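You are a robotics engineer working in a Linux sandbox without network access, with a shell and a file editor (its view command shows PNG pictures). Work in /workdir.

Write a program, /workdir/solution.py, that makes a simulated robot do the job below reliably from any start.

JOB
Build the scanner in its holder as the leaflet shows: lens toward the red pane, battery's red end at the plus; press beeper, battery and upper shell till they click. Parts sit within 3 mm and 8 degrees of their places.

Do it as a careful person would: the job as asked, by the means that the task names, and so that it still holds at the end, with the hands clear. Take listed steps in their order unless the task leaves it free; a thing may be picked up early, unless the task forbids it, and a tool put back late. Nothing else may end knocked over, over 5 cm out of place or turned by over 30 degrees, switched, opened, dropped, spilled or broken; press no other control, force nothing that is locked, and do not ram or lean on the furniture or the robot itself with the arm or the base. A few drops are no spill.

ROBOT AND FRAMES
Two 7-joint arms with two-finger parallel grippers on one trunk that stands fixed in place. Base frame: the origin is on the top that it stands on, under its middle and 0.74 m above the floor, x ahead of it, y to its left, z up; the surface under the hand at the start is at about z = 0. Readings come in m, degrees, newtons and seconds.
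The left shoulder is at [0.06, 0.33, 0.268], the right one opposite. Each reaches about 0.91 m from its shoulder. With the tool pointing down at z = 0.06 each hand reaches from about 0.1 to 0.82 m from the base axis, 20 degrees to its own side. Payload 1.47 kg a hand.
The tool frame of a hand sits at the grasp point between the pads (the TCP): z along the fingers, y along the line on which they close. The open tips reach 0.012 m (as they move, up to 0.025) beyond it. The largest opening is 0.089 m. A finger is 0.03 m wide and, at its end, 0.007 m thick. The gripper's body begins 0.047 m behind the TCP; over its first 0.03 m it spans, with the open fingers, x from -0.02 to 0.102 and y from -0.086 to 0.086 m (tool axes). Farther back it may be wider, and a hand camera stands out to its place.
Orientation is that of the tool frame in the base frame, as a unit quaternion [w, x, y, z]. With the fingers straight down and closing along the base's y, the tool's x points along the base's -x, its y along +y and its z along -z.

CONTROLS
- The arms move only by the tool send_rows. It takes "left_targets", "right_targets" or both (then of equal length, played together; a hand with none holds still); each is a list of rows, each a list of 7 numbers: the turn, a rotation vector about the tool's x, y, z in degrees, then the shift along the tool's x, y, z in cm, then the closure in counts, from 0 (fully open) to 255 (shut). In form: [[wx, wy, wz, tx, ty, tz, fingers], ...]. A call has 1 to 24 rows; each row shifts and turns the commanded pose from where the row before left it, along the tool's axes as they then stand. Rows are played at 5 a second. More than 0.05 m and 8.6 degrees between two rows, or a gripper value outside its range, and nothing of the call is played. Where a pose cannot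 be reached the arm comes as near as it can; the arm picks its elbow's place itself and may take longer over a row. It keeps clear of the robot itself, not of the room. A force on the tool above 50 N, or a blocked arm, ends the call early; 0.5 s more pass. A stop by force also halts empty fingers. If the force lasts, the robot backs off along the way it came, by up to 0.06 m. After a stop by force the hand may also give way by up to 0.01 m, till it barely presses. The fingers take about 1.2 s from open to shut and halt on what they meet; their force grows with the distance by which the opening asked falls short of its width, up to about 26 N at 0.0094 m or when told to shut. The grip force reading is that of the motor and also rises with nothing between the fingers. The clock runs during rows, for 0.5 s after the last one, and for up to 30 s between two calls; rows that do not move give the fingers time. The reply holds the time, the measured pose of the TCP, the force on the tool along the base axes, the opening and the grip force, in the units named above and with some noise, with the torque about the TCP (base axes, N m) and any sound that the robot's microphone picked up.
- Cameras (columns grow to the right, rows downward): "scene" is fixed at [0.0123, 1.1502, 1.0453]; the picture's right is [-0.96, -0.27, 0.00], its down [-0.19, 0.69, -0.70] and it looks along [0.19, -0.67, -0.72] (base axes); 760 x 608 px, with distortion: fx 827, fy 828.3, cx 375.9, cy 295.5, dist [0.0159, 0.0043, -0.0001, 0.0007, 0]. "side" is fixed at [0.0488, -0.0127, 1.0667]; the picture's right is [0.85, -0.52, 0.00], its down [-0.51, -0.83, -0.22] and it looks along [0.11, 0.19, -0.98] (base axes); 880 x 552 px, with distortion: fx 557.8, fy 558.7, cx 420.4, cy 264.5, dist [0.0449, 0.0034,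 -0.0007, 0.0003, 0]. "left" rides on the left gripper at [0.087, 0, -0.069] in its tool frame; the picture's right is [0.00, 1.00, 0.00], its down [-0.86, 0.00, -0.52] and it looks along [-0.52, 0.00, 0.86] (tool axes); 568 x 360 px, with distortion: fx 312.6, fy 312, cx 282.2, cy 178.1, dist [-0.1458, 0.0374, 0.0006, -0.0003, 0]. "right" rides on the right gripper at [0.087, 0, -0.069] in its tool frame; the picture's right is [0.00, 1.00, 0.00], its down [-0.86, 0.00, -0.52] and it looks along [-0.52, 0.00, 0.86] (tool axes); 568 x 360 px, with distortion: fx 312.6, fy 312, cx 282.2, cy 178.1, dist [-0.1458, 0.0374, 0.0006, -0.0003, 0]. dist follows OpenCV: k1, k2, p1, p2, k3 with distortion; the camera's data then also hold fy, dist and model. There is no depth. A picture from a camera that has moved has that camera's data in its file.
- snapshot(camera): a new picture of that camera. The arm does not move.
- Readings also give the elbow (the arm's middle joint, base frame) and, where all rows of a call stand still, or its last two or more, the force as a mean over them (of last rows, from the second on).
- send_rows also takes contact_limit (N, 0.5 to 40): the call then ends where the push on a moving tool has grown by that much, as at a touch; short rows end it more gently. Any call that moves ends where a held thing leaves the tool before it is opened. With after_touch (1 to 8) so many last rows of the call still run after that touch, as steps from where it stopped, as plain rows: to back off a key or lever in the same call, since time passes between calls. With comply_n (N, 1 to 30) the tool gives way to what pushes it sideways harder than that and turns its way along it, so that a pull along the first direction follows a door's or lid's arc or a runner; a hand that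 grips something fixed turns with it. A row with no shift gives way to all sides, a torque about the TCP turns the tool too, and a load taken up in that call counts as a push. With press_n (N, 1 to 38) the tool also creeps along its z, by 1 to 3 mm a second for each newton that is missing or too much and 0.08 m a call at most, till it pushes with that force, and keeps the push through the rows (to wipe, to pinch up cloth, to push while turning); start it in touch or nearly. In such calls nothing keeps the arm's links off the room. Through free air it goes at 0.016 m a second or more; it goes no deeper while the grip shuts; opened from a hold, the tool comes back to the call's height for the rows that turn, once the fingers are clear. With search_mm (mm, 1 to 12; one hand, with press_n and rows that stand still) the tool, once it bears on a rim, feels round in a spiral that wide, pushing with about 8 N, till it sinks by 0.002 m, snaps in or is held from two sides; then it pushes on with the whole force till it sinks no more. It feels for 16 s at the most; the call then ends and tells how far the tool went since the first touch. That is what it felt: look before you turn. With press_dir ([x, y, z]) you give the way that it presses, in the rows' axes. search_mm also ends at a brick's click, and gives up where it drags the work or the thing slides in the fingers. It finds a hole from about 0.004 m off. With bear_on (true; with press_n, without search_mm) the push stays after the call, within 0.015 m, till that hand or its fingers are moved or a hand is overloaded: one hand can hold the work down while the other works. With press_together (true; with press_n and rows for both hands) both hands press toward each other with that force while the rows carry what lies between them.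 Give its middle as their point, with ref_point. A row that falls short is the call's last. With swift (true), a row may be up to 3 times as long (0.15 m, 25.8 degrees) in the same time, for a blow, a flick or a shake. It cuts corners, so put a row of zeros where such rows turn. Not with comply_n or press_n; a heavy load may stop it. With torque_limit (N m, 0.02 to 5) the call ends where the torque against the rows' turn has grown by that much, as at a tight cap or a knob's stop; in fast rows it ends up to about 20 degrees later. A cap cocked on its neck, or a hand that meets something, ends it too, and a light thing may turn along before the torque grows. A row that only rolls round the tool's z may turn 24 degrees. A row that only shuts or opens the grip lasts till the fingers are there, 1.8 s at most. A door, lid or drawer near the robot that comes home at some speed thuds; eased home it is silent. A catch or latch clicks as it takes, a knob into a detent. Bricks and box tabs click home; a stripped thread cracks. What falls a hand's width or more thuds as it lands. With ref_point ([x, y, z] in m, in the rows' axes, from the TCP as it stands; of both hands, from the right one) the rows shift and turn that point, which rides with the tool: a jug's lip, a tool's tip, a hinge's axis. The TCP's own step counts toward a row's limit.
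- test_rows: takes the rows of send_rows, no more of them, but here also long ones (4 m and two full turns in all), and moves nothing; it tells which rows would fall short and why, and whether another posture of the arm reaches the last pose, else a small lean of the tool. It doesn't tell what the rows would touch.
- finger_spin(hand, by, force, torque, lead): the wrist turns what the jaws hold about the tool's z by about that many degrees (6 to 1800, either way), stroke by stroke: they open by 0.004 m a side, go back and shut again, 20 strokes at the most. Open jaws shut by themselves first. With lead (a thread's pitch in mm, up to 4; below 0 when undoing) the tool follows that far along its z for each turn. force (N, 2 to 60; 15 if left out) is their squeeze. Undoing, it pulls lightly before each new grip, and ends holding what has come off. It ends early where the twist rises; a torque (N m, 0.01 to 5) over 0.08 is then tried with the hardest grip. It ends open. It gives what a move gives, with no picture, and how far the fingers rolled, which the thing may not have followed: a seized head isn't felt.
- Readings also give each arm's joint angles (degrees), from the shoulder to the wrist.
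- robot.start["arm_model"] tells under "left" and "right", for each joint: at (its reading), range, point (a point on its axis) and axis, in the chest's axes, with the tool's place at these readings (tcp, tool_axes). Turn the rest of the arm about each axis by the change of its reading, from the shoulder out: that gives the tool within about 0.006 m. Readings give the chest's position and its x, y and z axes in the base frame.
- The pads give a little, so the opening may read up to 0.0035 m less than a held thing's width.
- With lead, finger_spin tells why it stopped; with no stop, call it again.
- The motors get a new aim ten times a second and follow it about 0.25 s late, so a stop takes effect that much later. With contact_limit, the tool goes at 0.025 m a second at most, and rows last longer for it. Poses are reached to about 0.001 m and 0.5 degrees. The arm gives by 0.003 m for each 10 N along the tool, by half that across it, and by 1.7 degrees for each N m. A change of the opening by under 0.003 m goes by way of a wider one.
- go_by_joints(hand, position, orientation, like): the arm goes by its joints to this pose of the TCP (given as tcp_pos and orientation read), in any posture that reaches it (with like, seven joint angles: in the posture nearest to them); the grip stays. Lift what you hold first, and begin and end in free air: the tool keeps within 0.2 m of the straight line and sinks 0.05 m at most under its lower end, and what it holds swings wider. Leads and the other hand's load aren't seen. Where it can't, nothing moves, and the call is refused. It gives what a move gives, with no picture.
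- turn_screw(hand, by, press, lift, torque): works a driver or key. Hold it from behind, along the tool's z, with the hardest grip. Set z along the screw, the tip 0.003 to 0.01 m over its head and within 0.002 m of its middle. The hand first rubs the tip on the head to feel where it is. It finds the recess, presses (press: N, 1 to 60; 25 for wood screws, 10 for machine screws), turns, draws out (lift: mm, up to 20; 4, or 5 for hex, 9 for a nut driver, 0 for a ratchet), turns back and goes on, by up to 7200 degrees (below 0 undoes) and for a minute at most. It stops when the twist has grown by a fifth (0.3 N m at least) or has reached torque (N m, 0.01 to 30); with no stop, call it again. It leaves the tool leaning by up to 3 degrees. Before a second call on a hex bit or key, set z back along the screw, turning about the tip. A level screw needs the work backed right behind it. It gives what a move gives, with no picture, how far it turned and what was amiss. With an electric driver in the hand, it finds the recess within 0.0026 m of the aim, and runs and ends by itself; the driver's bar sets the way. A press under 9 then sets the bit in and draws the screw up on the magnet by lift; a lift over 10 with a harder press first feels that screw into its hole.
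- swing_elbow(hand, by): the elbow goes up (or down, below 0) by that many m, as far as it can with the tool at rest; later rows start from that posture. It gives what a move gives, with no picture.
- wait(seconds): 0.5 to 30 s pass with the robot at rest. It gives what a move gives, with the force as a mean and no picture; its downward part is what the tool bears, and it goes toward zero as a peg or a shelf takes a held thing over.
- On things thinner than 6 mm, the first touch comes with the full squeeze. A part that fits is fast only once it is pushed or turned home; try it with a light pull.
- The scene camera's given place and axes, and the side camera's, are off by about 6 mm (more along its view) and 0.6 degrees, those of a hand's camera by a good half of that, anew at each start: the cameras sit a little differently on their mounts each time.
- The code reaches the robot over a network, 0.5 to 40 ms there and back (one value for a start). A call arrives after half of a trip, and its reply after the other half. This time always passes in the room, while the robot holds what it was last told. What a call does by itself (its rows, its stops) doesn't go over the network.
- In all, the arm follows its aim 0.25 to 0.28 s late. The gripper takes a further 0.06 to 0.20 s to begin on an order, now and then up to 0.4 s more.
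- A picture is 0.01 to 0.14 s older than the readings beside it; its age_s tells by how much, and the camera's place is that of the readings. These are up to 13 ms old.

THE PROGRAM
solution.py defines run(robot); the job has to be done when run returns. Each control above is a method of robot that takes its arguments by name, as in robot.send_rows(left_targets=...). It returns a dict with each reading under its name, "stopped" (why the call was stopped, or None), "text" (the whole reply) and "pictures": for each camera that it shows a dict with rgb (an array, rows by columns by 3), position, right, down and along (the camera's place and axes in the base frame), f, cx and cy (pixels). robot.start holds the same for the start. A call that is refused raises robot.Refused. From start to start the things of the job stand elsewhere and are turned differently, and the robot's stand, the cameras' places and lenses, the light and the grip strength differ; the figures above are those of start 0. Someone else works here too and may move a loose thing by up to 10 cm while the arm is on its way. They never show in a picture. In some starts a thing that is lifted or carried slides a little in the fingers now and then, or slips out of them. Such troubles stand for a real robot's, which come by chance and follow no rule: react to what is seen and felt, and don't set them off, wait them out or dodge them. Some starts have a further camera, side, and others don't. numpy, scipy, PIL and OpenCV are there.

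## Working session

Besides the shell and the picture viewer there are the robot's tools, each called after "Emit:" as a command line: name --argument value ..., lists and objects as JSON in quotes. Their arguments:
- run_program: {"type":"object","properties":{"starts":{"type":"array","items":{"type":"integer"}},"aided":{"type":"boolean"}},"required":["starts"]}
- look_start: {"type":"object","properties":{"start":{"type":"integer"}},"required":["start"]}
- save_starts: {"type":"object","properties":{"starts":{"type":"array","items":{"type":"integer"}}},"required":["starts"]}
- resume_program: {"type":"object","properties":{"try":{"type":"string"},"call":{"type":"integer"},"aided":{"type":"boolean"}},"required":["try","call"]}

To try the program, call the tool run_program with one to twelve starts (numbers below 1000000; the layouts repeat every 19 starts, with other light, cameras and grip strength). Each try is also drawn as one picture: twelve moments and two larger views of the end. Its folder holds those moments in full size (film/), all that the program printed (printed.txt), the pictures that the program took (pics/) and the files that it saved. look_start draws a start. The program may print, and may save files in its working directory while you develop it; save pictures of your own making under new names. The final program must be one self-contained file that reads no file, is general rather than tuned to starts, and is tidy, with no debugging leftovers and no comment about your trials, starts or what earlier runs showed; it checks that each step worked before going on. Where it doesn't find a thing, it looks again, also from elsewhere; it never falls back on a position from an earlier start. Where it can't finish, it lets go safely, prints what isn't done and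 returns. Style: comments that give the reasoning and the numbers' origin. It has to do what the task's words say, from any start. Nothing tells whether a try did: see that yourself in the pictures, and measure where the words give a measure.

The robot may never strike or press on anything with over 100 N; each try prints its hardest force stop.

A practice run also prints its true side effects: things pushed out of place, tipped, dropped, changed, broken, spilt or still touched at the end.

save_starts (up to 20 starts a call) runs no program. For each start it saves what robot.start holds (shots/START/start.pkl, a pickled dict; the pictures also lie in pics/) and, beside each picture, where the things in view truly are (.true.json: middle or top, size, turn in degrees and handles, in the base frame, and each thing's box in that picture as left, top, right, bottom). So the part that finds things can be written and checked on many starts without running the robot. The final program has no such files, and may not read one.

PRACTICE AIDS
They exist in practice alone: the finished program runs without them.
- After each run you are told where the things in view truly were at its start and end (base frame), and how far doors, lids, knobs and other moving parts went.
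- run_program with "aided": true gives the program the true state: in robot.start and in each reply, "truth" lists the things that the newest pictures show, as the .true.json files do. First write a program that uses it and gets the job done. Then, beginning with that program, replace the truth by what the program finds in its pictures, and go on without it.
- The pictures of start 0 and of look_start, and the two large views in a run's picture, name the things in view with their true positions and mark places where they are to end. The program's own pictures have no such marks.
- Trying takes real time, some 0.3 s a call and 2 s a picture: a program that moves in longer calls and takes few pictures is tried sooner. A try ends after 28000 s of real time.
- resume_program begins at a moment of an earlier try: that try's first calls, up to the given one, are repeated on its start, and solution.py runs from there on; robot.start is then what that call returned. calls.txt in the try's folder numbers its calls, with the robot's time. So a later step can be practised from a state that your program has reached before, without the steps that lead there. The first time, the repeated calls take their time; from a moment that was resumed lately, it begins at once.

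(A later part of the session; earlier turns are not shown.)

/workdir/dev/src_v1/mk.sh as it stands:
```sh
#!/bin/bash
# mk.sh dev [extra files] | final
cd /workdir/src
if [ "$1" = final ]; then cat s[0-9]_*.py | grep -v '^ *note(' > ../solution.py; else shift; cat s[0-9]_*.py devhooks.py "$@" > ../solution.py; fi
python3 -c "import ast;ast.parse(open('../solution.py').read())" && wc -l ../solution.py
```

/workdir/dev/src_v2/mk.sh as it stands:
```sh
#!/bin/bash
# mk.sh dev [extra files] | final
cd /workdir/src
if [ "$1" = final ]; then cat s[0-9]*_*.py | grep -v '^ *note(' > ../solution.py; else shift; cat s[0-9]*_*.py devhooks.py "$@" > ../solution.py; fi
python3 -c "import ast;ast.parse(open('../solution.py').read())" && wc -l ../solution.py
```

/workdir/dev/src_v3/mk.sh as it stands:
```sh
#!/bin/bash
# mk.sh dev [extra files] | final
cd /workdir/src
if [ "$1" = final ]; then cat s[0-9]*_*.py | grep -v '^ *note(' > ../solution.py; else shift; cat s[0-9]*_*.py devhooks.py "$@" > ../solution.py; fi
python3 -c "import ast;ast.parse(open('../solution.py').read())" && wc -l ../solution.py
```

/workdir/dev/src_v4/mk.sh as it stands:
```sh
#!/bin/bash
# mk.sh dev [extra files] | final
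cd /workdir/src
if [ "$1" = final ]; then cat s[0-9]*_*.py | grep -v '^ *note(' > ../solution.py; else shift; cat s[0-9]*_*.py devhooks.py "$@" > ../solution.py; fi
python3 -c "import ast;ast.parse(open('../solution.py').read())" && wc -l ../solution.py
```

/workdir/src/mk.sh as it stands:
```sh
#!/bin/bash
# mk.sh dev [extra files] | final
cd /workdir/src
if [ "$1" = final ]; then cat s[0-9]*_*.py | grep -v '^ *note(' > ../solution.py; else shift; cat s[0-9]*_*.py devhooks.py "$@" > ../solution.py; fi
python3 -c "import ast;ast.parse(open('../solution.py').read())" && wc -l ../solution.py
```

Emit:
run_program --starts '[68,67,66]' --aided true

```text
start 68: the program ran to its end; ended at 840 s after 548 calls; force stops 0; side effects: none; picture: runs/048_start68/film.png
truly, at the start (base frame, m): lower scanner shell middle [0.181, 0.174, 0.011], turned -168.0 degrees; red scanner pane middle [0.184, -0.145, 0.02], turned -87.0 degrees; green lamp lens middle [0.229, -0.143, 0.02], turned -87.0 degrees; charging contact plate middle [0.274, -0.141, 0.02], turned -87.0 degrees; scan engine middle [0.084, -0.003, 0.011], turned -144.0 degrees; green circuit board middle [0.27, -0.294, 0.009], turned 98.0 degrees; white trigger switch middle [0.231, -0.373, 0.011], turned -38.0 degrees; orange trigger middle [0.055, -0.117, 0.011], turned 52.0 degrees; black beeper middle [0.088, -0.042, 0.008], turned 164.0 degrees; blue battery middle [0.232, -0.197, 0.017], turned -87.0 degrees; upper scanner shell middle [0.308, 0.417, 0.009], turned -76.0 degrees; leaflet middle [0.511, -0.056, 0.133], turned -100.0 degrees; small parts rack middle [0.23, -0.168, 0.008], turned -87.0 degrees
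truly, at the end (base frame, m): lower scanner shell middle [0.256, 0.0, 0.023], turned -90.0 degrees; red scanner pane middle [0.321, 0.043, 0.029], turned 165.0 degrees; green lamp lens middle [0.324, -0.018, 0.029], turned -105.0 degrees; charging contact plate middle [0.173, -0.02, 0.029], turned -90.0 degrees; scan engine middle [0.316, 0.024, 0.028], turned -105.0 degrees; green circuit board middle [0.305, -0.017, 0.03], turned -105.0 degrees; white trigger switch middle [0.268, -0.02, 0.028], turned -89.0 degrees; orange trigger middle [0.269, 0.0, 0.028], turned -90.0 degrees; black beeper middle [0.301, -0.025, 0.03], turned 46.0 degrees; blue battery middle [0.219, -0.02, 0.029], turned -90.0 degrees; upper scanner shell middle [0.256, 0.0, 0.038], turned -90.0 degrees; small parts rack middle [0.23, -0.167, 0.008], turned -87.0 degrees
Trying again: the lower shell slipped out of the fingers.
The scanner is built.
END clock cpu 136

start 67: the program ran to its end; ended at 682 s after 454 calls; force stops 0; side effects: none; picture: runs/048_start67/film.png
truly, at the start (base frame, m): lower scanner shell middle [0.251, 0.294, 0.011], turned -95.0 degrees; red scanner pane middle [0.234, -0.173, 0.02], turned -73.0 degrees; green lamp lens middle [0.277, -0.16, 0.02], turned -73.0 degrees; charging contact plate middle [0.32, -0.147, 0.02], turned -73.0 degrees; scan engine middle [0.348, -0.069, 0.011], turned -176.0 degrees; green circuit board middle [0.054, -0.249, 0.009], turned 17.0 degrees; white trigger switch middle [0.403, -0.142, 0.011], turned 96.0 degrees; orange trigger middle [0.233, -0.064, 0.011], turned 44.0 degrees; black beeper middle [0.339, -0.331, 0.008], turned -127.0 degrees; blue battery middle [0.293, -0.211,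 0.017], turned -73.0 degrees; upper scanner shell middle [0.283, 0.485, 0.009], turned -111.0 degrees; small parts rack middle [0.284, -0.184, 0.008], turned -73.0 degrees; leaflet middle [0.535, 0.089, 0.133], turned -90.0 degrees
truly, at the end (base frame, m): lower scanner shell middle [0.256, 0.05, 0.023], turned -90.0 degrees; red scanner pane middle [0.322, 0.092, 0.029], turned 165.0 degrees; green lamp lens middle [0.324, 0.032, 0.029], turned 75.0 degrees; charging contact plate middle [0.173, 0.03, 0.029], turned -90.0 degrees; scan engine middle [0.316, 0.074, 0.028], turned -105.0 degrees; green circuit board middle [0.306, 0.033, 0.03], turned -105.0 degrees; white trigger switch middle [0.269, 0.03, 0.028], turned -90.0 degrees; orange trigger middle [0.268, 0.05, 0.028], turned -90.0 degrees; blue battery middle [0.219, 0.03, 0.029], turned -90.0 degrees; upper scanner shell middle [0.256, 0.05, 0.038], turned -90.0 degrees; small parts rack middle [0.284, -0.184, 0.008], turned -73.0 degrees
Trying again: the right arm cannot reach down there.
The scanner is built.
END clock cpu 88

start 66: the program ran to its end; ended at 689 s after 453 calls; force stops 0; side effects: none; picture: runs/048_start66/film.png
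truly, at the start (base frame, m): lower scanner shell middle [0.285, 0.113, 0.011], turned -59.0 degrees; red scanner pane middle [0.211, -0.255, 0.02], turned -107.0 degrees; green lamp lens middle [0.254, -0.269, 0.02], turned -107.0 degrees; charging contact plate middle [0.297, -0.282, 0.02], turned -107.0 degrees; scan engine middle [0.379, -0.315, 0.011], turned 115.0 degrees; green circuit board middle [0.373, -0.388, 0.009], turned -172.0 degrees; white trigger switch middle [0.446, -0.262, 0.011], turned 61.0 degrees; orange trigger middle [0.318, -0.172, 0.011], turned -134.0 degrees; black beeper middle [0.141, -0.175, 0.008], turned -88.0 degrees; blue battery middle [0.238, -0.32, 0.017], turned -107.0 degrees; upper scanner shell middle [0.392, 0.315, 0.009], turned 119.0 degrees; leaflet middle [0.58, -0.008, 0.133], turned -89.0 degrees; small parts rack middle [0.247, -0.292, 0.008], turned -107.0 degrees
truly, at the end (base frame, m): lower scanner shell middle [0.306, -0.05, 0.023], turned -90.0 degrees; red scanner pane middle [0.372, -0.007, 0.029], turned -15.0 degrees; green lamp lens middle [0.374, -0.068, 0.029], turned -105.0 degrees; charging contact plate middle [0.223, -0.069, 0.029], turned 90.0 degrees; scan engine middle [0.367, -0.025, 0.028], turned -105.0 degrees; green circuit board middle [0.356, -0.067, 0.03], turned -105.0 degrees; white trigger switch middle [0.318, -0.07, 0.028], turned -90.0 degrees; orange trigger middle [0.319, -0.05, 0.028], turned -90.0 degrees; black beeper middle [0.352, -0.075, 0.03], turned -54.0 degrees; blue battery middle [0.269, -0.069, 0.029], turned -90.0 degrees; upper scanner shell middle [0.306, -0.05, 0.038], turned -90.0 degrees; small parts rack middle [0.247, -0.292, 0.008], turned -107.0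 degrees
Trying again: the battery did not click.
The scanner is built.
END clock cpu 88
```

```bash
cd /workdir; python3 lg.py 048 | cut -c1-900; awk '/===== battery/{p=1} /===== contact/{p=0} p' runs/048_start66/log.txt | grep -v "pic \|track" | sed 's/  */ /g' | cut -c1-200; awk '/===== trigger call/{p=1} /===== battery/{p=0} p' runs/048_start68/log.txt | grep -v "pic \|track" | sed 's/  */ /g' | cut -c1-200
```

```text
## 048_start66
  red pane call 108: probes 0 hold 0.86 slide -1.8 w 30.1 true [-1.12 -0.11 0.68] tilt 0
  battery call 281: probes 0 309 left | Trying again: the battery did not click. | search battery at [248. -69. 24.5] views 7 1.68 [268.01 -69.85 21.61] yaw -89.9 tilt 5.4 <err [-0.14 0.15 -0.43] yaw 1.1 tilt 9> | 346 left
  upper shell call 385: probes 1 The scanner is built.
## 048_start67
  : probes 0 REFUSED
  circuit board call 172: probes 0 relay | BARRED right hand would fall short: row 7, 8 (row 7: the arm would meet the robot's body; short by 0.009 m and 0.0 degrees; no cle | Trying again: the right arm cannot reach down there. | relay | moved
  upper shell call 381: probes 2 The scanner is built.
## 048_start68
  lower shell call 51: probes 0 64 left | Trying again: the lower shell slipped out of the fingers. | REFUSED | search lower shell at [196.86 146.13 15.94] views 4 2.04 [168.43 200.8 -0. ] yaw -172.8 tilt 0.0 <err [-0.37 -0.22 -0. ] yaw 0.2 t | relay | moved
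  scan engine call 139: probes 0 relay | moved
  lamp lens call 218: probes 0 hold 0.79 slide -3.6 w 14.3 true [-0.57 0.34 -0.4 ] tilt 0
  trigger switch call 306: probes 0 hold 0.69 slide 1.0 w 8.7 true [-1.1 0.07 2.9 ] tilt 0
  trigger call 335: probes 1 confirm 0.06 0.00 <err [13.3 87.39 -0. ] yaw -4.5 tilt 0> | moved | search trigger at [ 45. -202.5 10.5] views 4 1.70 [ 43.09 -203.56 -0. ] yaw 57.5 tilt 0.0 <err [ 0.01 0.31 -0. ] yaw -0.5 tilt 0> | relay | moved
  upper shell call 471: probes 2 hold 0.57 slide -1.0 w 36.0 true [-0.15 -0.21 1.72] tilt 3 | The scanner is built.
===== battery call 281 clock 425.3 cpu 51
 direct left 0.1 1.5 spare 0.016
 rack 0.69 <err [ 0.21 0.71 -0. ] yaw 0.3 tilt 0>
 confirm 0.87 0.60 <err [ 0.5 0.09 -0. ] yaw 0.1 tilt 9>
 confirm 0.77 0.60 <err [ 0.47 -0.36 -0. ] yaw -0.1 tilt 9>
 both <err [ 0.49 -0.12 -0. ] yaw 0.1 tilt 9>
 shut 18.7 of 18.0 [-0.01 0.15 -0.08] False
 baseline [-0.05 0.04 0.21] yaw -0.4 tilt 0.2
 hold 0.72 slide -0.0 width 18.7 true [-0.62 0.26 0.54] tilt 6
 shell 0.75 [ 0.56 0.45 -0. ] yaw -0.0 tilt 0.0
 landed [0.28 0.38 6.6 ]
 heights [6.6 5.49] clicked False true [-0.05 0. 0.1 ] tilt 6
 press 10 [-0.39 0.2 7.94] clicked False
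 press 16 [ 1.31 -0.2 3.14] clicked False
 press 24 [ 1.21 -0.7 2.94] clicked False
 press None [ 0.01 -0.3 3.04] clicked False
 call 309 send_rows stopped in row 2 (left hand): the held thing left the tool; the commanded pose is now the measured one []
Trying again: the battery did not click.
 shell 0.69 [-0.2 0.35 -0. ] yaw -0.2 tilt 0.0
 peaks [0.36 0.13 0.12 0.12 0.12 0.12]
 fit 5 0.65 1.68 [269.69 -68.01 39.34] yaw -139.2 tilt 167.0
 fit 5 0.65 1.67 [268. -71.93 21.74] yaw -89.3 tilt 14.3
 search battery at [248. -69. 24.5] views 7 1.68 [268.01 -69.85 21.61] yaw -89.9 tilt 5.4 <err [-0.14 0.15 -0.43] yaw 1.1 tilt 9>
 press 10 [ 0.43 -0.39 2.9 ] clicked False
 call 345 send_rows ['heard: snap']
 press 16 [ 0.23 0.91 -0.5 ] clicked True
 call 346 send_rows stopped in row 3 (right hand): the held thing left the tool; the commanded pose is now the measured one []
 shell 0.80 [-0.13 0.03 -0. ] yaw -0.4 tilt 0.0
 inspect battery 0.79 0.93 [-0.51 -0.04 0.28] yaw -0.5 tilt 0.9 <err [-0.56 0.29 -0.4 ] yaw 0.8 tilt 6>
===== trigger call 335 clock 539.6 cpu 97
 direct left 0.0 0.4 spare 0.016
 confirm 0.95 0.00 <err [ 0.99 0.26 -0. ] yaw 0.6 tilt 0>
 confirm 0.06 0.00 <err [13.3 87.39 -0. ] yaw -4.5 tilt 0>
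 moved
 peaks [0.46 0.12 0.09 0.08 0.08 0.07]
 fit 6 0.69 1.70 [ 42.96 -203.68 -0.09] yaw 57.5 tilt 0.7
 fit 6 0.69 1.70 [ 42.96 -203.69 -0.09] yaw 57.5 tilt 0.7
 flat 1.70 [ 43.09 -203.56 -0. ] yaw 57.5 tilt 0.0
 search trigger at [ 45. -202.5 10.5] views 4 1.70 [ 43.09 -203.56 -0. ] yaw 57.5 tilt 0.0 <err [ 0.01 0.31 -0. ] yaw -0.5 tilt 0>
 relay right 0.2 w 21.6 [ 48.36 -195.28 30.88] yaw -122.5 tilt 145.0 -> 0.2 [200. 150. 0.] yaw 0.0 tilt 0.0
 confirm 0.88 0.00 <err [-0.06 0.4 -0. ] yaw 0.3 tilt 0>
 confirm 0.89 0.00 <err [ 0.24 0.8 -0. ] yaw -0.2 tilt 0>
 both <err [ 0. 0.45 -0. ] yaw 0.1 tilt 0>
 shut 22.0 of 21.6 [ 1.02 -0.8 -0.48] False
 baseline [ 0. -0.4 0. ] yaw -0.0 tilt 0.0
 put [-0.42 -0.6 2.52] true [1.17 0.47 2.81] tilt 3
 moved
 direct right 0.0 0.5 spare 0.016
 confirm 0.96 0.00 <err [ 0.6 0.95 -0. ] yaw 0.3 tilt 0>
 confirm 0.89 0.00 <err [ 0.64 1.12 -0. ] yaw 0.5 tilt 0>
 both <err [ 0.62 1.05 -0. ] yaw 0.4 tilt 0>
 shut 22.1 of 21.6 [ 0.43 -0.24 0.42] False
 baseline [ 0. 0.77 -0.03] yaw 0.2 tilt 0.1
 hold 0.82 slide 0.6 width 22.1 true [0.67 0.23 0.5 ] tilt 0
 shell 0.83 [-0.49 0.08 -0. ] yaw -0.4 tilt 0.0
 landed [ 0.21 0.48 11.91]
 call 396 send_rows stopped in row 2 (right hand): it sank and bears again, or is held from two sides; the commanded pose is now t ['the right tool went since the first touch: [-0.0024, -0.0009, -0.01
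 probe [ 0.89 -1.49 0.13]
 heights [11.91 0.13] clicked False true [ 0.29 -0.25 -0.08] tilt 1
 shell 0.81 [-0.88 -0.21 0. ] yaw -0.3 tilt 0.0
 inspect trigger 0.85 0.00 [-0.27 -0.42 -0.14] yaw 0.2 tilt 1.2 <err [ 0.54 -0.32 -0.2 ] yaw 0.3 tilt 1>
```

```bash
cd /workdir/src; ./mk.sh final; python3 /workdir/lint.py; wc -l /workdir/solution.py; grep -n "pickle\|open(\|DEBUG\|dev" /workdir/solution.py | head
```

```text
2205 ../solution.py
2205 /workdir/solution.py
```

Emit:
run_program --starts '[71,72,73,74,75,76]'

```text
start 71: the program ran to its end; ended at 730 s after 468 calls; force stops 0; side effects: none; picture: runs/049_start71/film.png
truly, at the start (base frame, m): lower scanner shell middle [0.28, 0.234, 0.011], turned -98.0 degrees; red scanner pane middle [0.34, -0.172, 0.02], turned -69.0 degrees; green lamp lens middle [0.382, -0.156, 0.02], turned -69.0 degrees; charging contact plate middle [0.424, -0.139, 0.02], turned -69.0 degrees; scan engine middle [0.234, -0.079, 0.011], turned -102.0 degrees; green circuit board middle [0.095, -0.087, 0.009], turned 79.0 degrees; white trigger switch middle [0.271, -0.403, 0.011], turned -18.0 degrees; orange trigger middle [0.466, 0.042, 0.011], turned 111.0 degrees; black beeper middle [0.168, -0.251, 0.008], turned -27.0 degrees; blue battery middle [0.402, -0.206, 0.017], turned -69.0 degrees; upper scanner shell middle [0.323, 0.413, 0.009], turned 79.0 degrees; leaflet middle [0.608, 0.075, 0.133], turned -92.0 degrees; small parts rack middle [0.391, -0.179, 0.008], turned -69.0 degrees
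truly, at the end (base frame, m): lower scanner shell middle [0.306, 0.05, 0.023], turned -90.0 degrees; red scanner pane middle [0.372, 0.093, 0.029], turned -15.0 degrees; charging contact plate middle [0.223, 0.03, 0.029], turned -89.0 degrees; scan engine middle [0.367, 0.074, 0.028], turned -105.0 degrees; green circuit board middle [0.356, 0.033, 0.03], turned -105.0 degrees; white trigger switch middle [0.319, 0.03, 0.028], turned -90.0 degrees; orange trigger middle [0.319, 0.05, 0.028], turned -90.0 degrees; black beeper middle [0.352, 0.025, 0.03], turned 41.0 degrees; blue battery middle [0.269, 0.03, 0.029], turned -90.0 degrees; upper scanner shell middle [0.306, 0.05, 0.038], turned -89.0 degrees; small parts rack middle [0.391, -0.179, 0.008], turned -68.0 degrees
The scanner is built.

start 72: the program ran to its end; ended at 634 s after 441 calls; force stops 0; side effects: none; picture: runs/049_start72/film.png
truly, at the start (base frame, m): lower scanner shell middle [0.28, 0.11, 0.011], turned 81.0 degrees; red scanner pane middle [0.228, -0.204, 0.02], turned -84.0 degrees; green lamp lens middle [0.273, -0.199, 0.02], turned -84.0 degrees; charging contact plate middle [0.318, -0.194, 0.02], turned -84.0 degrees; scan engine middle [0.453, -0.429, 0.011], turned 24.0 degrees; green circuit board middle [0.128, -0.147, 0.009], turned -27.0 degrees; white trigger switch middle [0.19, -0.415, 0.011], turned -37.0 degrees; orange trigger middle [0.335, -0.401, 0.011], turned -158.0 degrees; black beeper middle [0.431, -0.206, 0.008], turned -126.0 degrees; blue battery middle [0.279, -0.252, 0.017], turned -84.0 degrees; upper scanner shell middle [0.393, 0.403, 0.009], turned -52.0 degrees; leaflet middle [0.596, -0.051, 0.133], turned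 -93.0 degrees; small parts rack middle [0.276, -0.224, 0.008], turned -84.0 degrees
truly, at the end (base frame, m): lower scanner shell middle [0.306, -0.05, 0.023], turned -90.0 degrees; red scanner pane middle [0.371, -0.007, 0.029], turned -15.0 degrees; green lamp lens middle [0.374, -0.068, 0.029], turned 75.0 degrees; charging contact plate middle [0.223, -0.069, 0.029], turned 90.0 degrees; scan engine middle [0.366, -0.026, 0.028], turned -105.0 degrees; green circuit board middle [0.354, -0.066, 0.03], turned -105.0 degrees; orange trigger middle [0.318, -0.05, 0.028], turned -90.0 degrees; black beeper middle [0.35, -0.075, 0.03], turned -87.0 degrees; blue battery middle [0.268, -0.07, 0.03], turned -90.0 degrees; upper scanner shell middle [0.305, -0.05, 0.038], turned -90.0 degrees; small parts rack middle [0.276, -0.222, 0.008], turned -84.0 degrees
The scanner is built.

start 73: the program ran to its end; ended at 614 s after 415 calls; force stops 0; side effects: none; picture: runs/049_start73/film.png
truly, at the start (base frame, m): lower scanner shell middle [0.326, 0.467, 0.011], turned -62.0 degrees; red scanner pane middle [0.154, 0.125, 0.02], turned -87.0 degrees; green lamp lens middle [0.199, 0.128, 0.02], turned -87.0 degrees; charging contact plate middle [0.244, 0.13, 0.02], turned -87.0 degrees; scan engine middle [0.368, 0.002, 0.011], turned -10.0 degrees; green circuit board middle [0.254, -0.045, 0.009], turned 52.0 degrees; white trigger switch middle [0.395, 0.128, 0.011], turned 78.0 degrees; orange trigger middle [0.471, 0.346, 0.011], turned -179.0 degrees; black beeper middle [0.156, -0.151, 0.008], turned 69.0 degrees; blue battery middle [0.202, 0.074, 0.017], turned -87.0 degrees; upper scanner shell middle [0.108,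 0.617, 0.009], turned -74.0 degrees; small parts rack middle [0.201, 0.103, 0.008], turned -87.0 degrees; leaflet middle [0.613, 0.234, 0.133], turned -90.0 degrees
truly, at the end (base frame, m): lower scanner shell middle [0.306, 0.25, 0.023], turned -90.0 degrees; red scanner pane middle [0.371, 0.293, 0.029], turned -16.0 degrees; green lamp lens middle [0.374, 0.232, 0.029], turned -105.0 degrees; charging contact plate middle [0.223, 0.231, 0.029], turned -90.0 degrees; scan engine middle [0.366, 0.274, 0.028], turned -105.0 degrees; green circuit board middle [0.355, 0.234, 0.03], turned -105.0 degrees; white trigger switch middle [0.318, 0.23, 0.028], turned 90.0 degrees; orange trigger middle [0.318, 0.25, 0.028], turned -90.0 degrees; black beeper middle [0.351, 0.225, 0.03], turned -146.0 degrees; blue battery middle [0.269, 0.231, 0.03], turned -90.0 degrees; upper scanner shell middle [0.306, 0.25, 0.038], turned -90.0 degrees
The scanner is built.

start 74: the program ran to its end; ended at 762 s after 483 calls; force stops 0; side effects: none; picture: runs/049_start74/film.png
truly, at the start (base frame, m): lower scanner shell middle [0.191, 0.226, 0.011], turned -88.0 degrees; red scanner pane middle [0.213, -0.172, 0.02], turned -81.0 degrees; green lamp lens middle [0.258, -0.165, 0.02], turned -81.0 degrees; charging contact plate middle [0.302, -0.157, 0.02], turned -81.0 degrees; scan engine middle [0.315, -0.086, 0.011], turned -55.0 degrees; green circuit board middle [0.116, -0.18, 0.009], turned -43.0 degrees; white trigger switch middle [0.376, -0.127, 0.011], turned -55.0 degrees; orange trigger middle [0.21, -0.303, 0.011], turned 123.0 degrees; black beeper middle [0.173, -0.054, 0.008], turned -42.0 degrees; blue battery middle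 [0.266, -0.217, 0.017], turned -81.0 degrees; upper scanner shell middle [0.299, 0.455, 0.009], turned -80.0 degrees; leaflet middle [0.554, 0.051, 0.133], turned -97.0 degrees; small parts rack middle [0.261, -0.189, 0.008], turned -81.0 degrees
truly, at the end (base frame, m): lower scanner shell middle [0.306, 0.05, 0.023], turned -90.0 degrees; red scanner pane middle [0.371, 0.093, 0.029], turned -15.0 degrees; green lamp lens middle [0.374, 0.032, 0.029], turned 75.0 degrees; charging contact plate middle [0.223, 0.03, 0.029], turned -90.0 degrees; scan engine middle [0.366, 0.074, 0.028], turned -105.0 degrees; green circuit board middle [0.355, 0.033, 0.03], turned -105.0 degrees; white trigger switch middle [0.318, 0.03, 0.028], turned 90.0 degrees; orange trigger middle [0.319, 0.05, 0.028], turned -91.0 degrees; black beeper middle [0.351, 0.025, 0.03], turned 82.0 degrees; blue battery middle [0.269, 0.03, 0.029], turned -89.0 degrees; upper scanner shell middle [0.306, 0.05, 0.038], turned -90.0 degrees; small parts rack middle [0.26, -0.186, 0.008], turned -81.0 degrees
The scanner is built.

start 75: the program ran to its end; ended at 661 s after 461 calls; force stops 0; side effects: none; picture: runs/049_start75/film.png
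truly, at the start (base frame, m): lower scanner shell middle [0.382, 0.413, 0.011], turned 79.0 degrees; red scanner pane middle [0.232, 0.085, 0.02], turned -80.0 degrees; green lamp lens middle [0.277, 0.092, 0.02], turned -80.0 degrees; charging contact plate middle [0.321, 0.1, 0.02], turned -80.0 degrees; scan engine middle [0.466, 0.163, 0.011], turned -7.0 degrees; green circuit board middle [0.457, -0.122, 0.009], turned -160.0 degrees; white trigger switch middle [0.369, -0.064, 0.011], turned -59.0 degrees; orange trigger middle [0.221, 0.363, 0.011], turned -116.0 degrees; black beeper middle [0.067, 0.114, 0.008], turned -129.0 degrees; blue battery middle [0.286, 0.04, 0.017], turned -80.0 degrees; upper scanner shell middle [0.171, 0.529, 0.009], turned -157.0 degrees; small parts rack middle [0.281, 0.068, 0.008], turned -80.0 degrees; leaflet middle [0.613, 0.257, 0.133], turned -91.0 degrees
truly, at the end (base frame, m): lower scanner shell middle [0.306, 0.25, 0.023], turned -90.0 degrees; red scanner pane middle [0.371, 0.292, 0.029], turned 165.0 degrees; green lamp lens middle [0.373, 0.232, 0.029], turned -105.0 degrees; charging contact plate middle [0.222, 0.23, 0.029], turned -90.0 degrees; scan engine middle [0.366, 0.273, 0.028], turned -105.0 degrees; green circuit board middle [0.354, 0.233, 0.03], turned -105.0 degrees; white trigger switch middle [0.318, 0.23, 0.028], turned -89.0 degrees; orange trigger middle [0.318, 0.249, 0.028], turned -90.0 degrees; black beeper middle [0.35, 0.224, 0.03], turned 110.0 degrees; blue battery middle [0.268, 0.23, 0.03], turned -91.0 degrees; upper scanner shell middle [0.306, 0.25, 0.038], turned -90.0 degrees
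The scanner is built.

start 76: the program ran to its end; ended at 617 s after 423 calls; force stops 0; side effects: none; picture: runs/049_start76/film.png
truly, at the start (base frame, m): lower scanner shell middle [0.179, 0.474, 0.011], turned -6.0 degrees; red scanner pane middle [0.254, 0.106, 0.02], turned -85.0 degrees; green lamp lens middle [0.299, 0.11, 0.02], turned -85.0 degrees; charging contact plate middle [0.344, 0.114, 0.02], turned -85.0 degrees; scan engine middle [0.403, -0.186, 0.011], turned -64.0 degrees; green circuit board middle [0.33, -0.046, 0.009], turned 67.0 degrees; white trigger switch middle [0.188, -0.071, 0.011], turned -83.0 degrees; orange trigger middle [0.409, -0.081, 0.011], turned 68.0 degrees; black beeper middle [0.513, -0.032, 0.008], turned -32.0 degrees; blue battery middle [0.304, 0.057, 0.017], turned -85.0 degrees; upper scanner shell middle [0.437, 0.561, 0.009], turned -122.0 degrees; leaflet middle [0.559, 0.218, 0.133], turned -85.0 degrees; small parts rack middle [0.301, 0.085, 0.008], turned -85.0 degrees
truly, at the end (base frame, m): lower scanner shell middle [0.306, 0.25, 0.023], turned -90.0 degrees; red scanner pane middle [0.371, 0.292, 0.029], turned 165.0 degrees; green lamp lens middle [0.374, 0.231, 0.029], turned -105.0 degrees; charging contact plate middle [0.223, 0.23, 0.029], turned -90.0 degrees; scan engine middle [0.366, 0.273, 0.028], turned -105.0 degrees; green circuit board middle [0.355, 0.232, 0.03], turned -105.0 degrees; white trigger switch middle [0.318, 0.229, 0.028], turned 90.0 degrees; orange trigger middle [0.318, 0.249, 0.028], turned -90.0 degrees; black beeper middle [0.35, 0.224, 0.03], turned -59.0 degrees; blue battery middle [0.268, 0.23, 0.029], turned -91.0 degrees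; upper scanner shell middle [0.306, 0.25, 0.038], turned -90.0 degrees
The scanner is built.
```

```bash
cd /workdir/runs; ls; ls 049_start71 049_start71/film; cat 049_start71/printed.txt; cat 049_start72/printed.txt; ls 049_start71/pics | tail -20
```

```text
002_start0
003_start1
004_start17
005_start17
006_start4
007_start4
008_start4
009_start4
010_start4
011_start6
011_start9
012_start6
013_start6
014_start6
015_start6
016_start4
017_start6
018_start6
019_start19
019_start20
019_start21
019_start22
019_start23
019_start24
019_start25
019_start26
019_start27
019_start28
019_start29
019_start30
020_start19
020_start20
020_start29
021_start29
022_start29
023_start29
024_start19
024_start20
024_start29
025_start29
025_start31
025_start32
025_start33
025_start34
025_start35
026_start19
027_start19
028_start33
029_start33
030_start33
031_start19
031_start20
032_start29
032_start31
032_start36
032_start37
033_start38
033_start39
034_start38
034_start40
034_start41
034_start42
034_start43
034_start44
035_start41
035_start42
035_start45
035_start46
035_start47
035_start48
035_start49
035_start50
036_start41
037_start41
038_start51
038_start52
039_start53
039_start54
039_start55
039_start56
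040_start57
040_start58
040_start59
040_start60
041_start59
042_start59
043_start59
044_start61
044_start62
045_start63
045_start64
046_start64
047_start65
047_start66
047_start67
047_start68
047_start69
047_start70
048_start66
048_start67
048_start68
049_start71
049_start72
049_start73
049_start74
049_start75
049_start76
049_start71:
calls.txt
film
film.png
pics
printed.txt
solution.py

049_start71/film:
00_0s.png
01_23s.png
02_63s.png
03_103s.png
04_129s.png
05_168s.png
06_236s.png
07_293s.png
08_375s.png
09_468s.png
10_645s.png
11_730s.png
The scanner is built.
The scanner is built.
453_left.json
453_left.png
455_left.json
455_left.png
457_left.json
457_left.png
461_left.json
461_left.png
466_left.json
466_left.png
472_left.json
472_left.png
481_left.json
481_left.png
511_left.json
511_left.png
513_left.json
513_left.png
515_left.json
515_left.png
```

View /workdir/runs/049_start71/film.png

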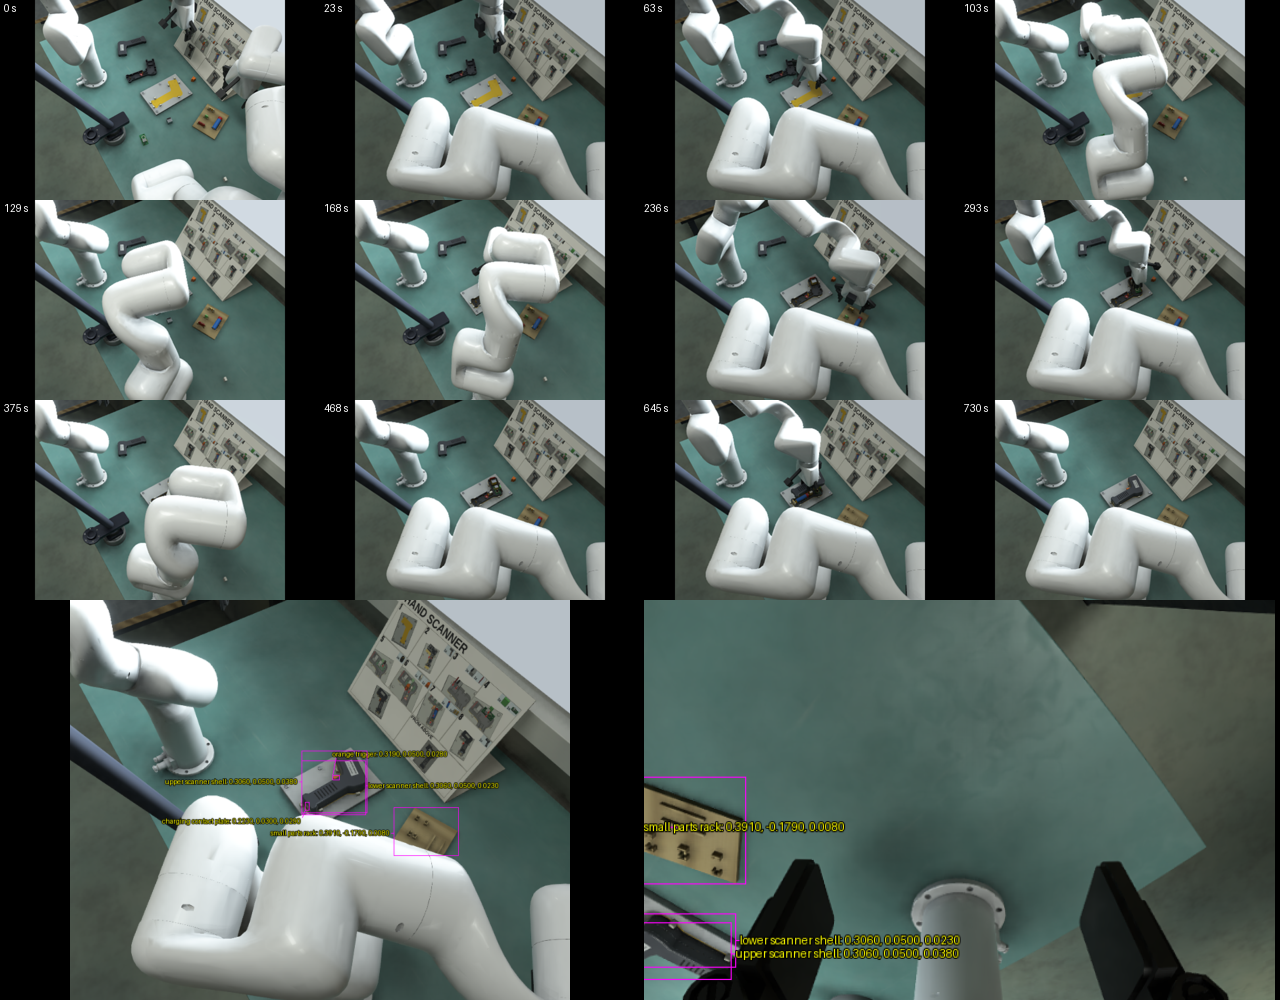

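```bash
cd /workdir/runs; grep -n snapshot 049_start71/calls.txt | tail -16 | cut -c1-120; echo; grep -n snapshot 049_start72/calls.txt | tail -16 | cut -c1-120; cat /workdir/pv.py
```

```text
379:379 582.7 s snapshot
381:381 591.5 s snapshot
385:385 595.0 s snapshot
390:390 600.3 s snapshot
395:395 604.8 s snapshot
406:406 618.3 s snapshot
408:408 621.5 s snapshot
410:410 624.6 s snapshot
412:412 631.5 s snapshot
416:416 635.0 s snapshot
421:421 640.5 s snapshot
426:426 646.1 s snapshot
435:435 667.9 s snapshot
463:463 719.8 s snapshot
465:465 722.9 s snapshot
467:467 726.0 s snapshot

358:358 513.5 s snapshot
360:360 516.5 s snapshot
364:364 526.3 s snapshot
368:368 529.8 s snapshot
373:373 534.8 s snapshot
378:378 540.9 s snapshot
388:388 553.7 s snapshot
390:390 556.8 s snapshot
392:392 559.9 s snapshot
395:395 568.0 s snapshot
399:399 571.4 s snapshot
405:405 577.6 s snapshot
410:410 582.8 s snapshot
435:435 622.8 s snapshot
437:437 625.9 s snapshot
439:439 629.0 s snapshot
import sys,glob,cv2,numpy as np
sys.path.append('/workdir');from mont import mont
# pv.py RUN cols scale gamma x0,x1,y0,y1 calls... : the pictures of these snapshot calls
run='/workdir/runs/'+sys.argv[1];cols=int(sys.argv[2]);sc=float(sys.argv[3]);g=float(sys.argv[4]);x0,x1,y0,y1=map(int,sys.argv[5].split(','))
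snaps=[int(l.split()[0]) for l in open(run+'/calls.txt') if 'snapshot' in l]
pics=[p for p in sorted(glob.glob(run+'/pics/*.png'),key=lambda p:int(p.split('/')[-1].split('_')[0])) if '/000_' not in p];print(len(snaps),len(pics));ims=[]
for n in map(int,sys.argv[6:]):
    im=cv2.imread(pics[snaps.index(n)])[y0:y1,x0:x1];im=cv2.resize((255*(im/255.)**g).astype(np.uint8),None,fx=sc,fy=sc,interpolation=cv2.INTER_CUBIC)
    cv2.putText(im,str(n),(5,15),0,0.5,(0,255,255),1);ims.append(im)
mont(ims,'/tmp/a.png',cols)
```

```bash
cd /workdir; python3 pv.py 049_start71 2 1.3 0.7 0,568,0,360 406 408 410 463; cp /tmp/a.png /tmp/a71.png; python3 pv.py 049_start72 2 1.3 0.7 0,568,0,360 388 390 392 435; cp /tmp/a.png /tmp/a72.png
```

```text
101 101
98 98
```

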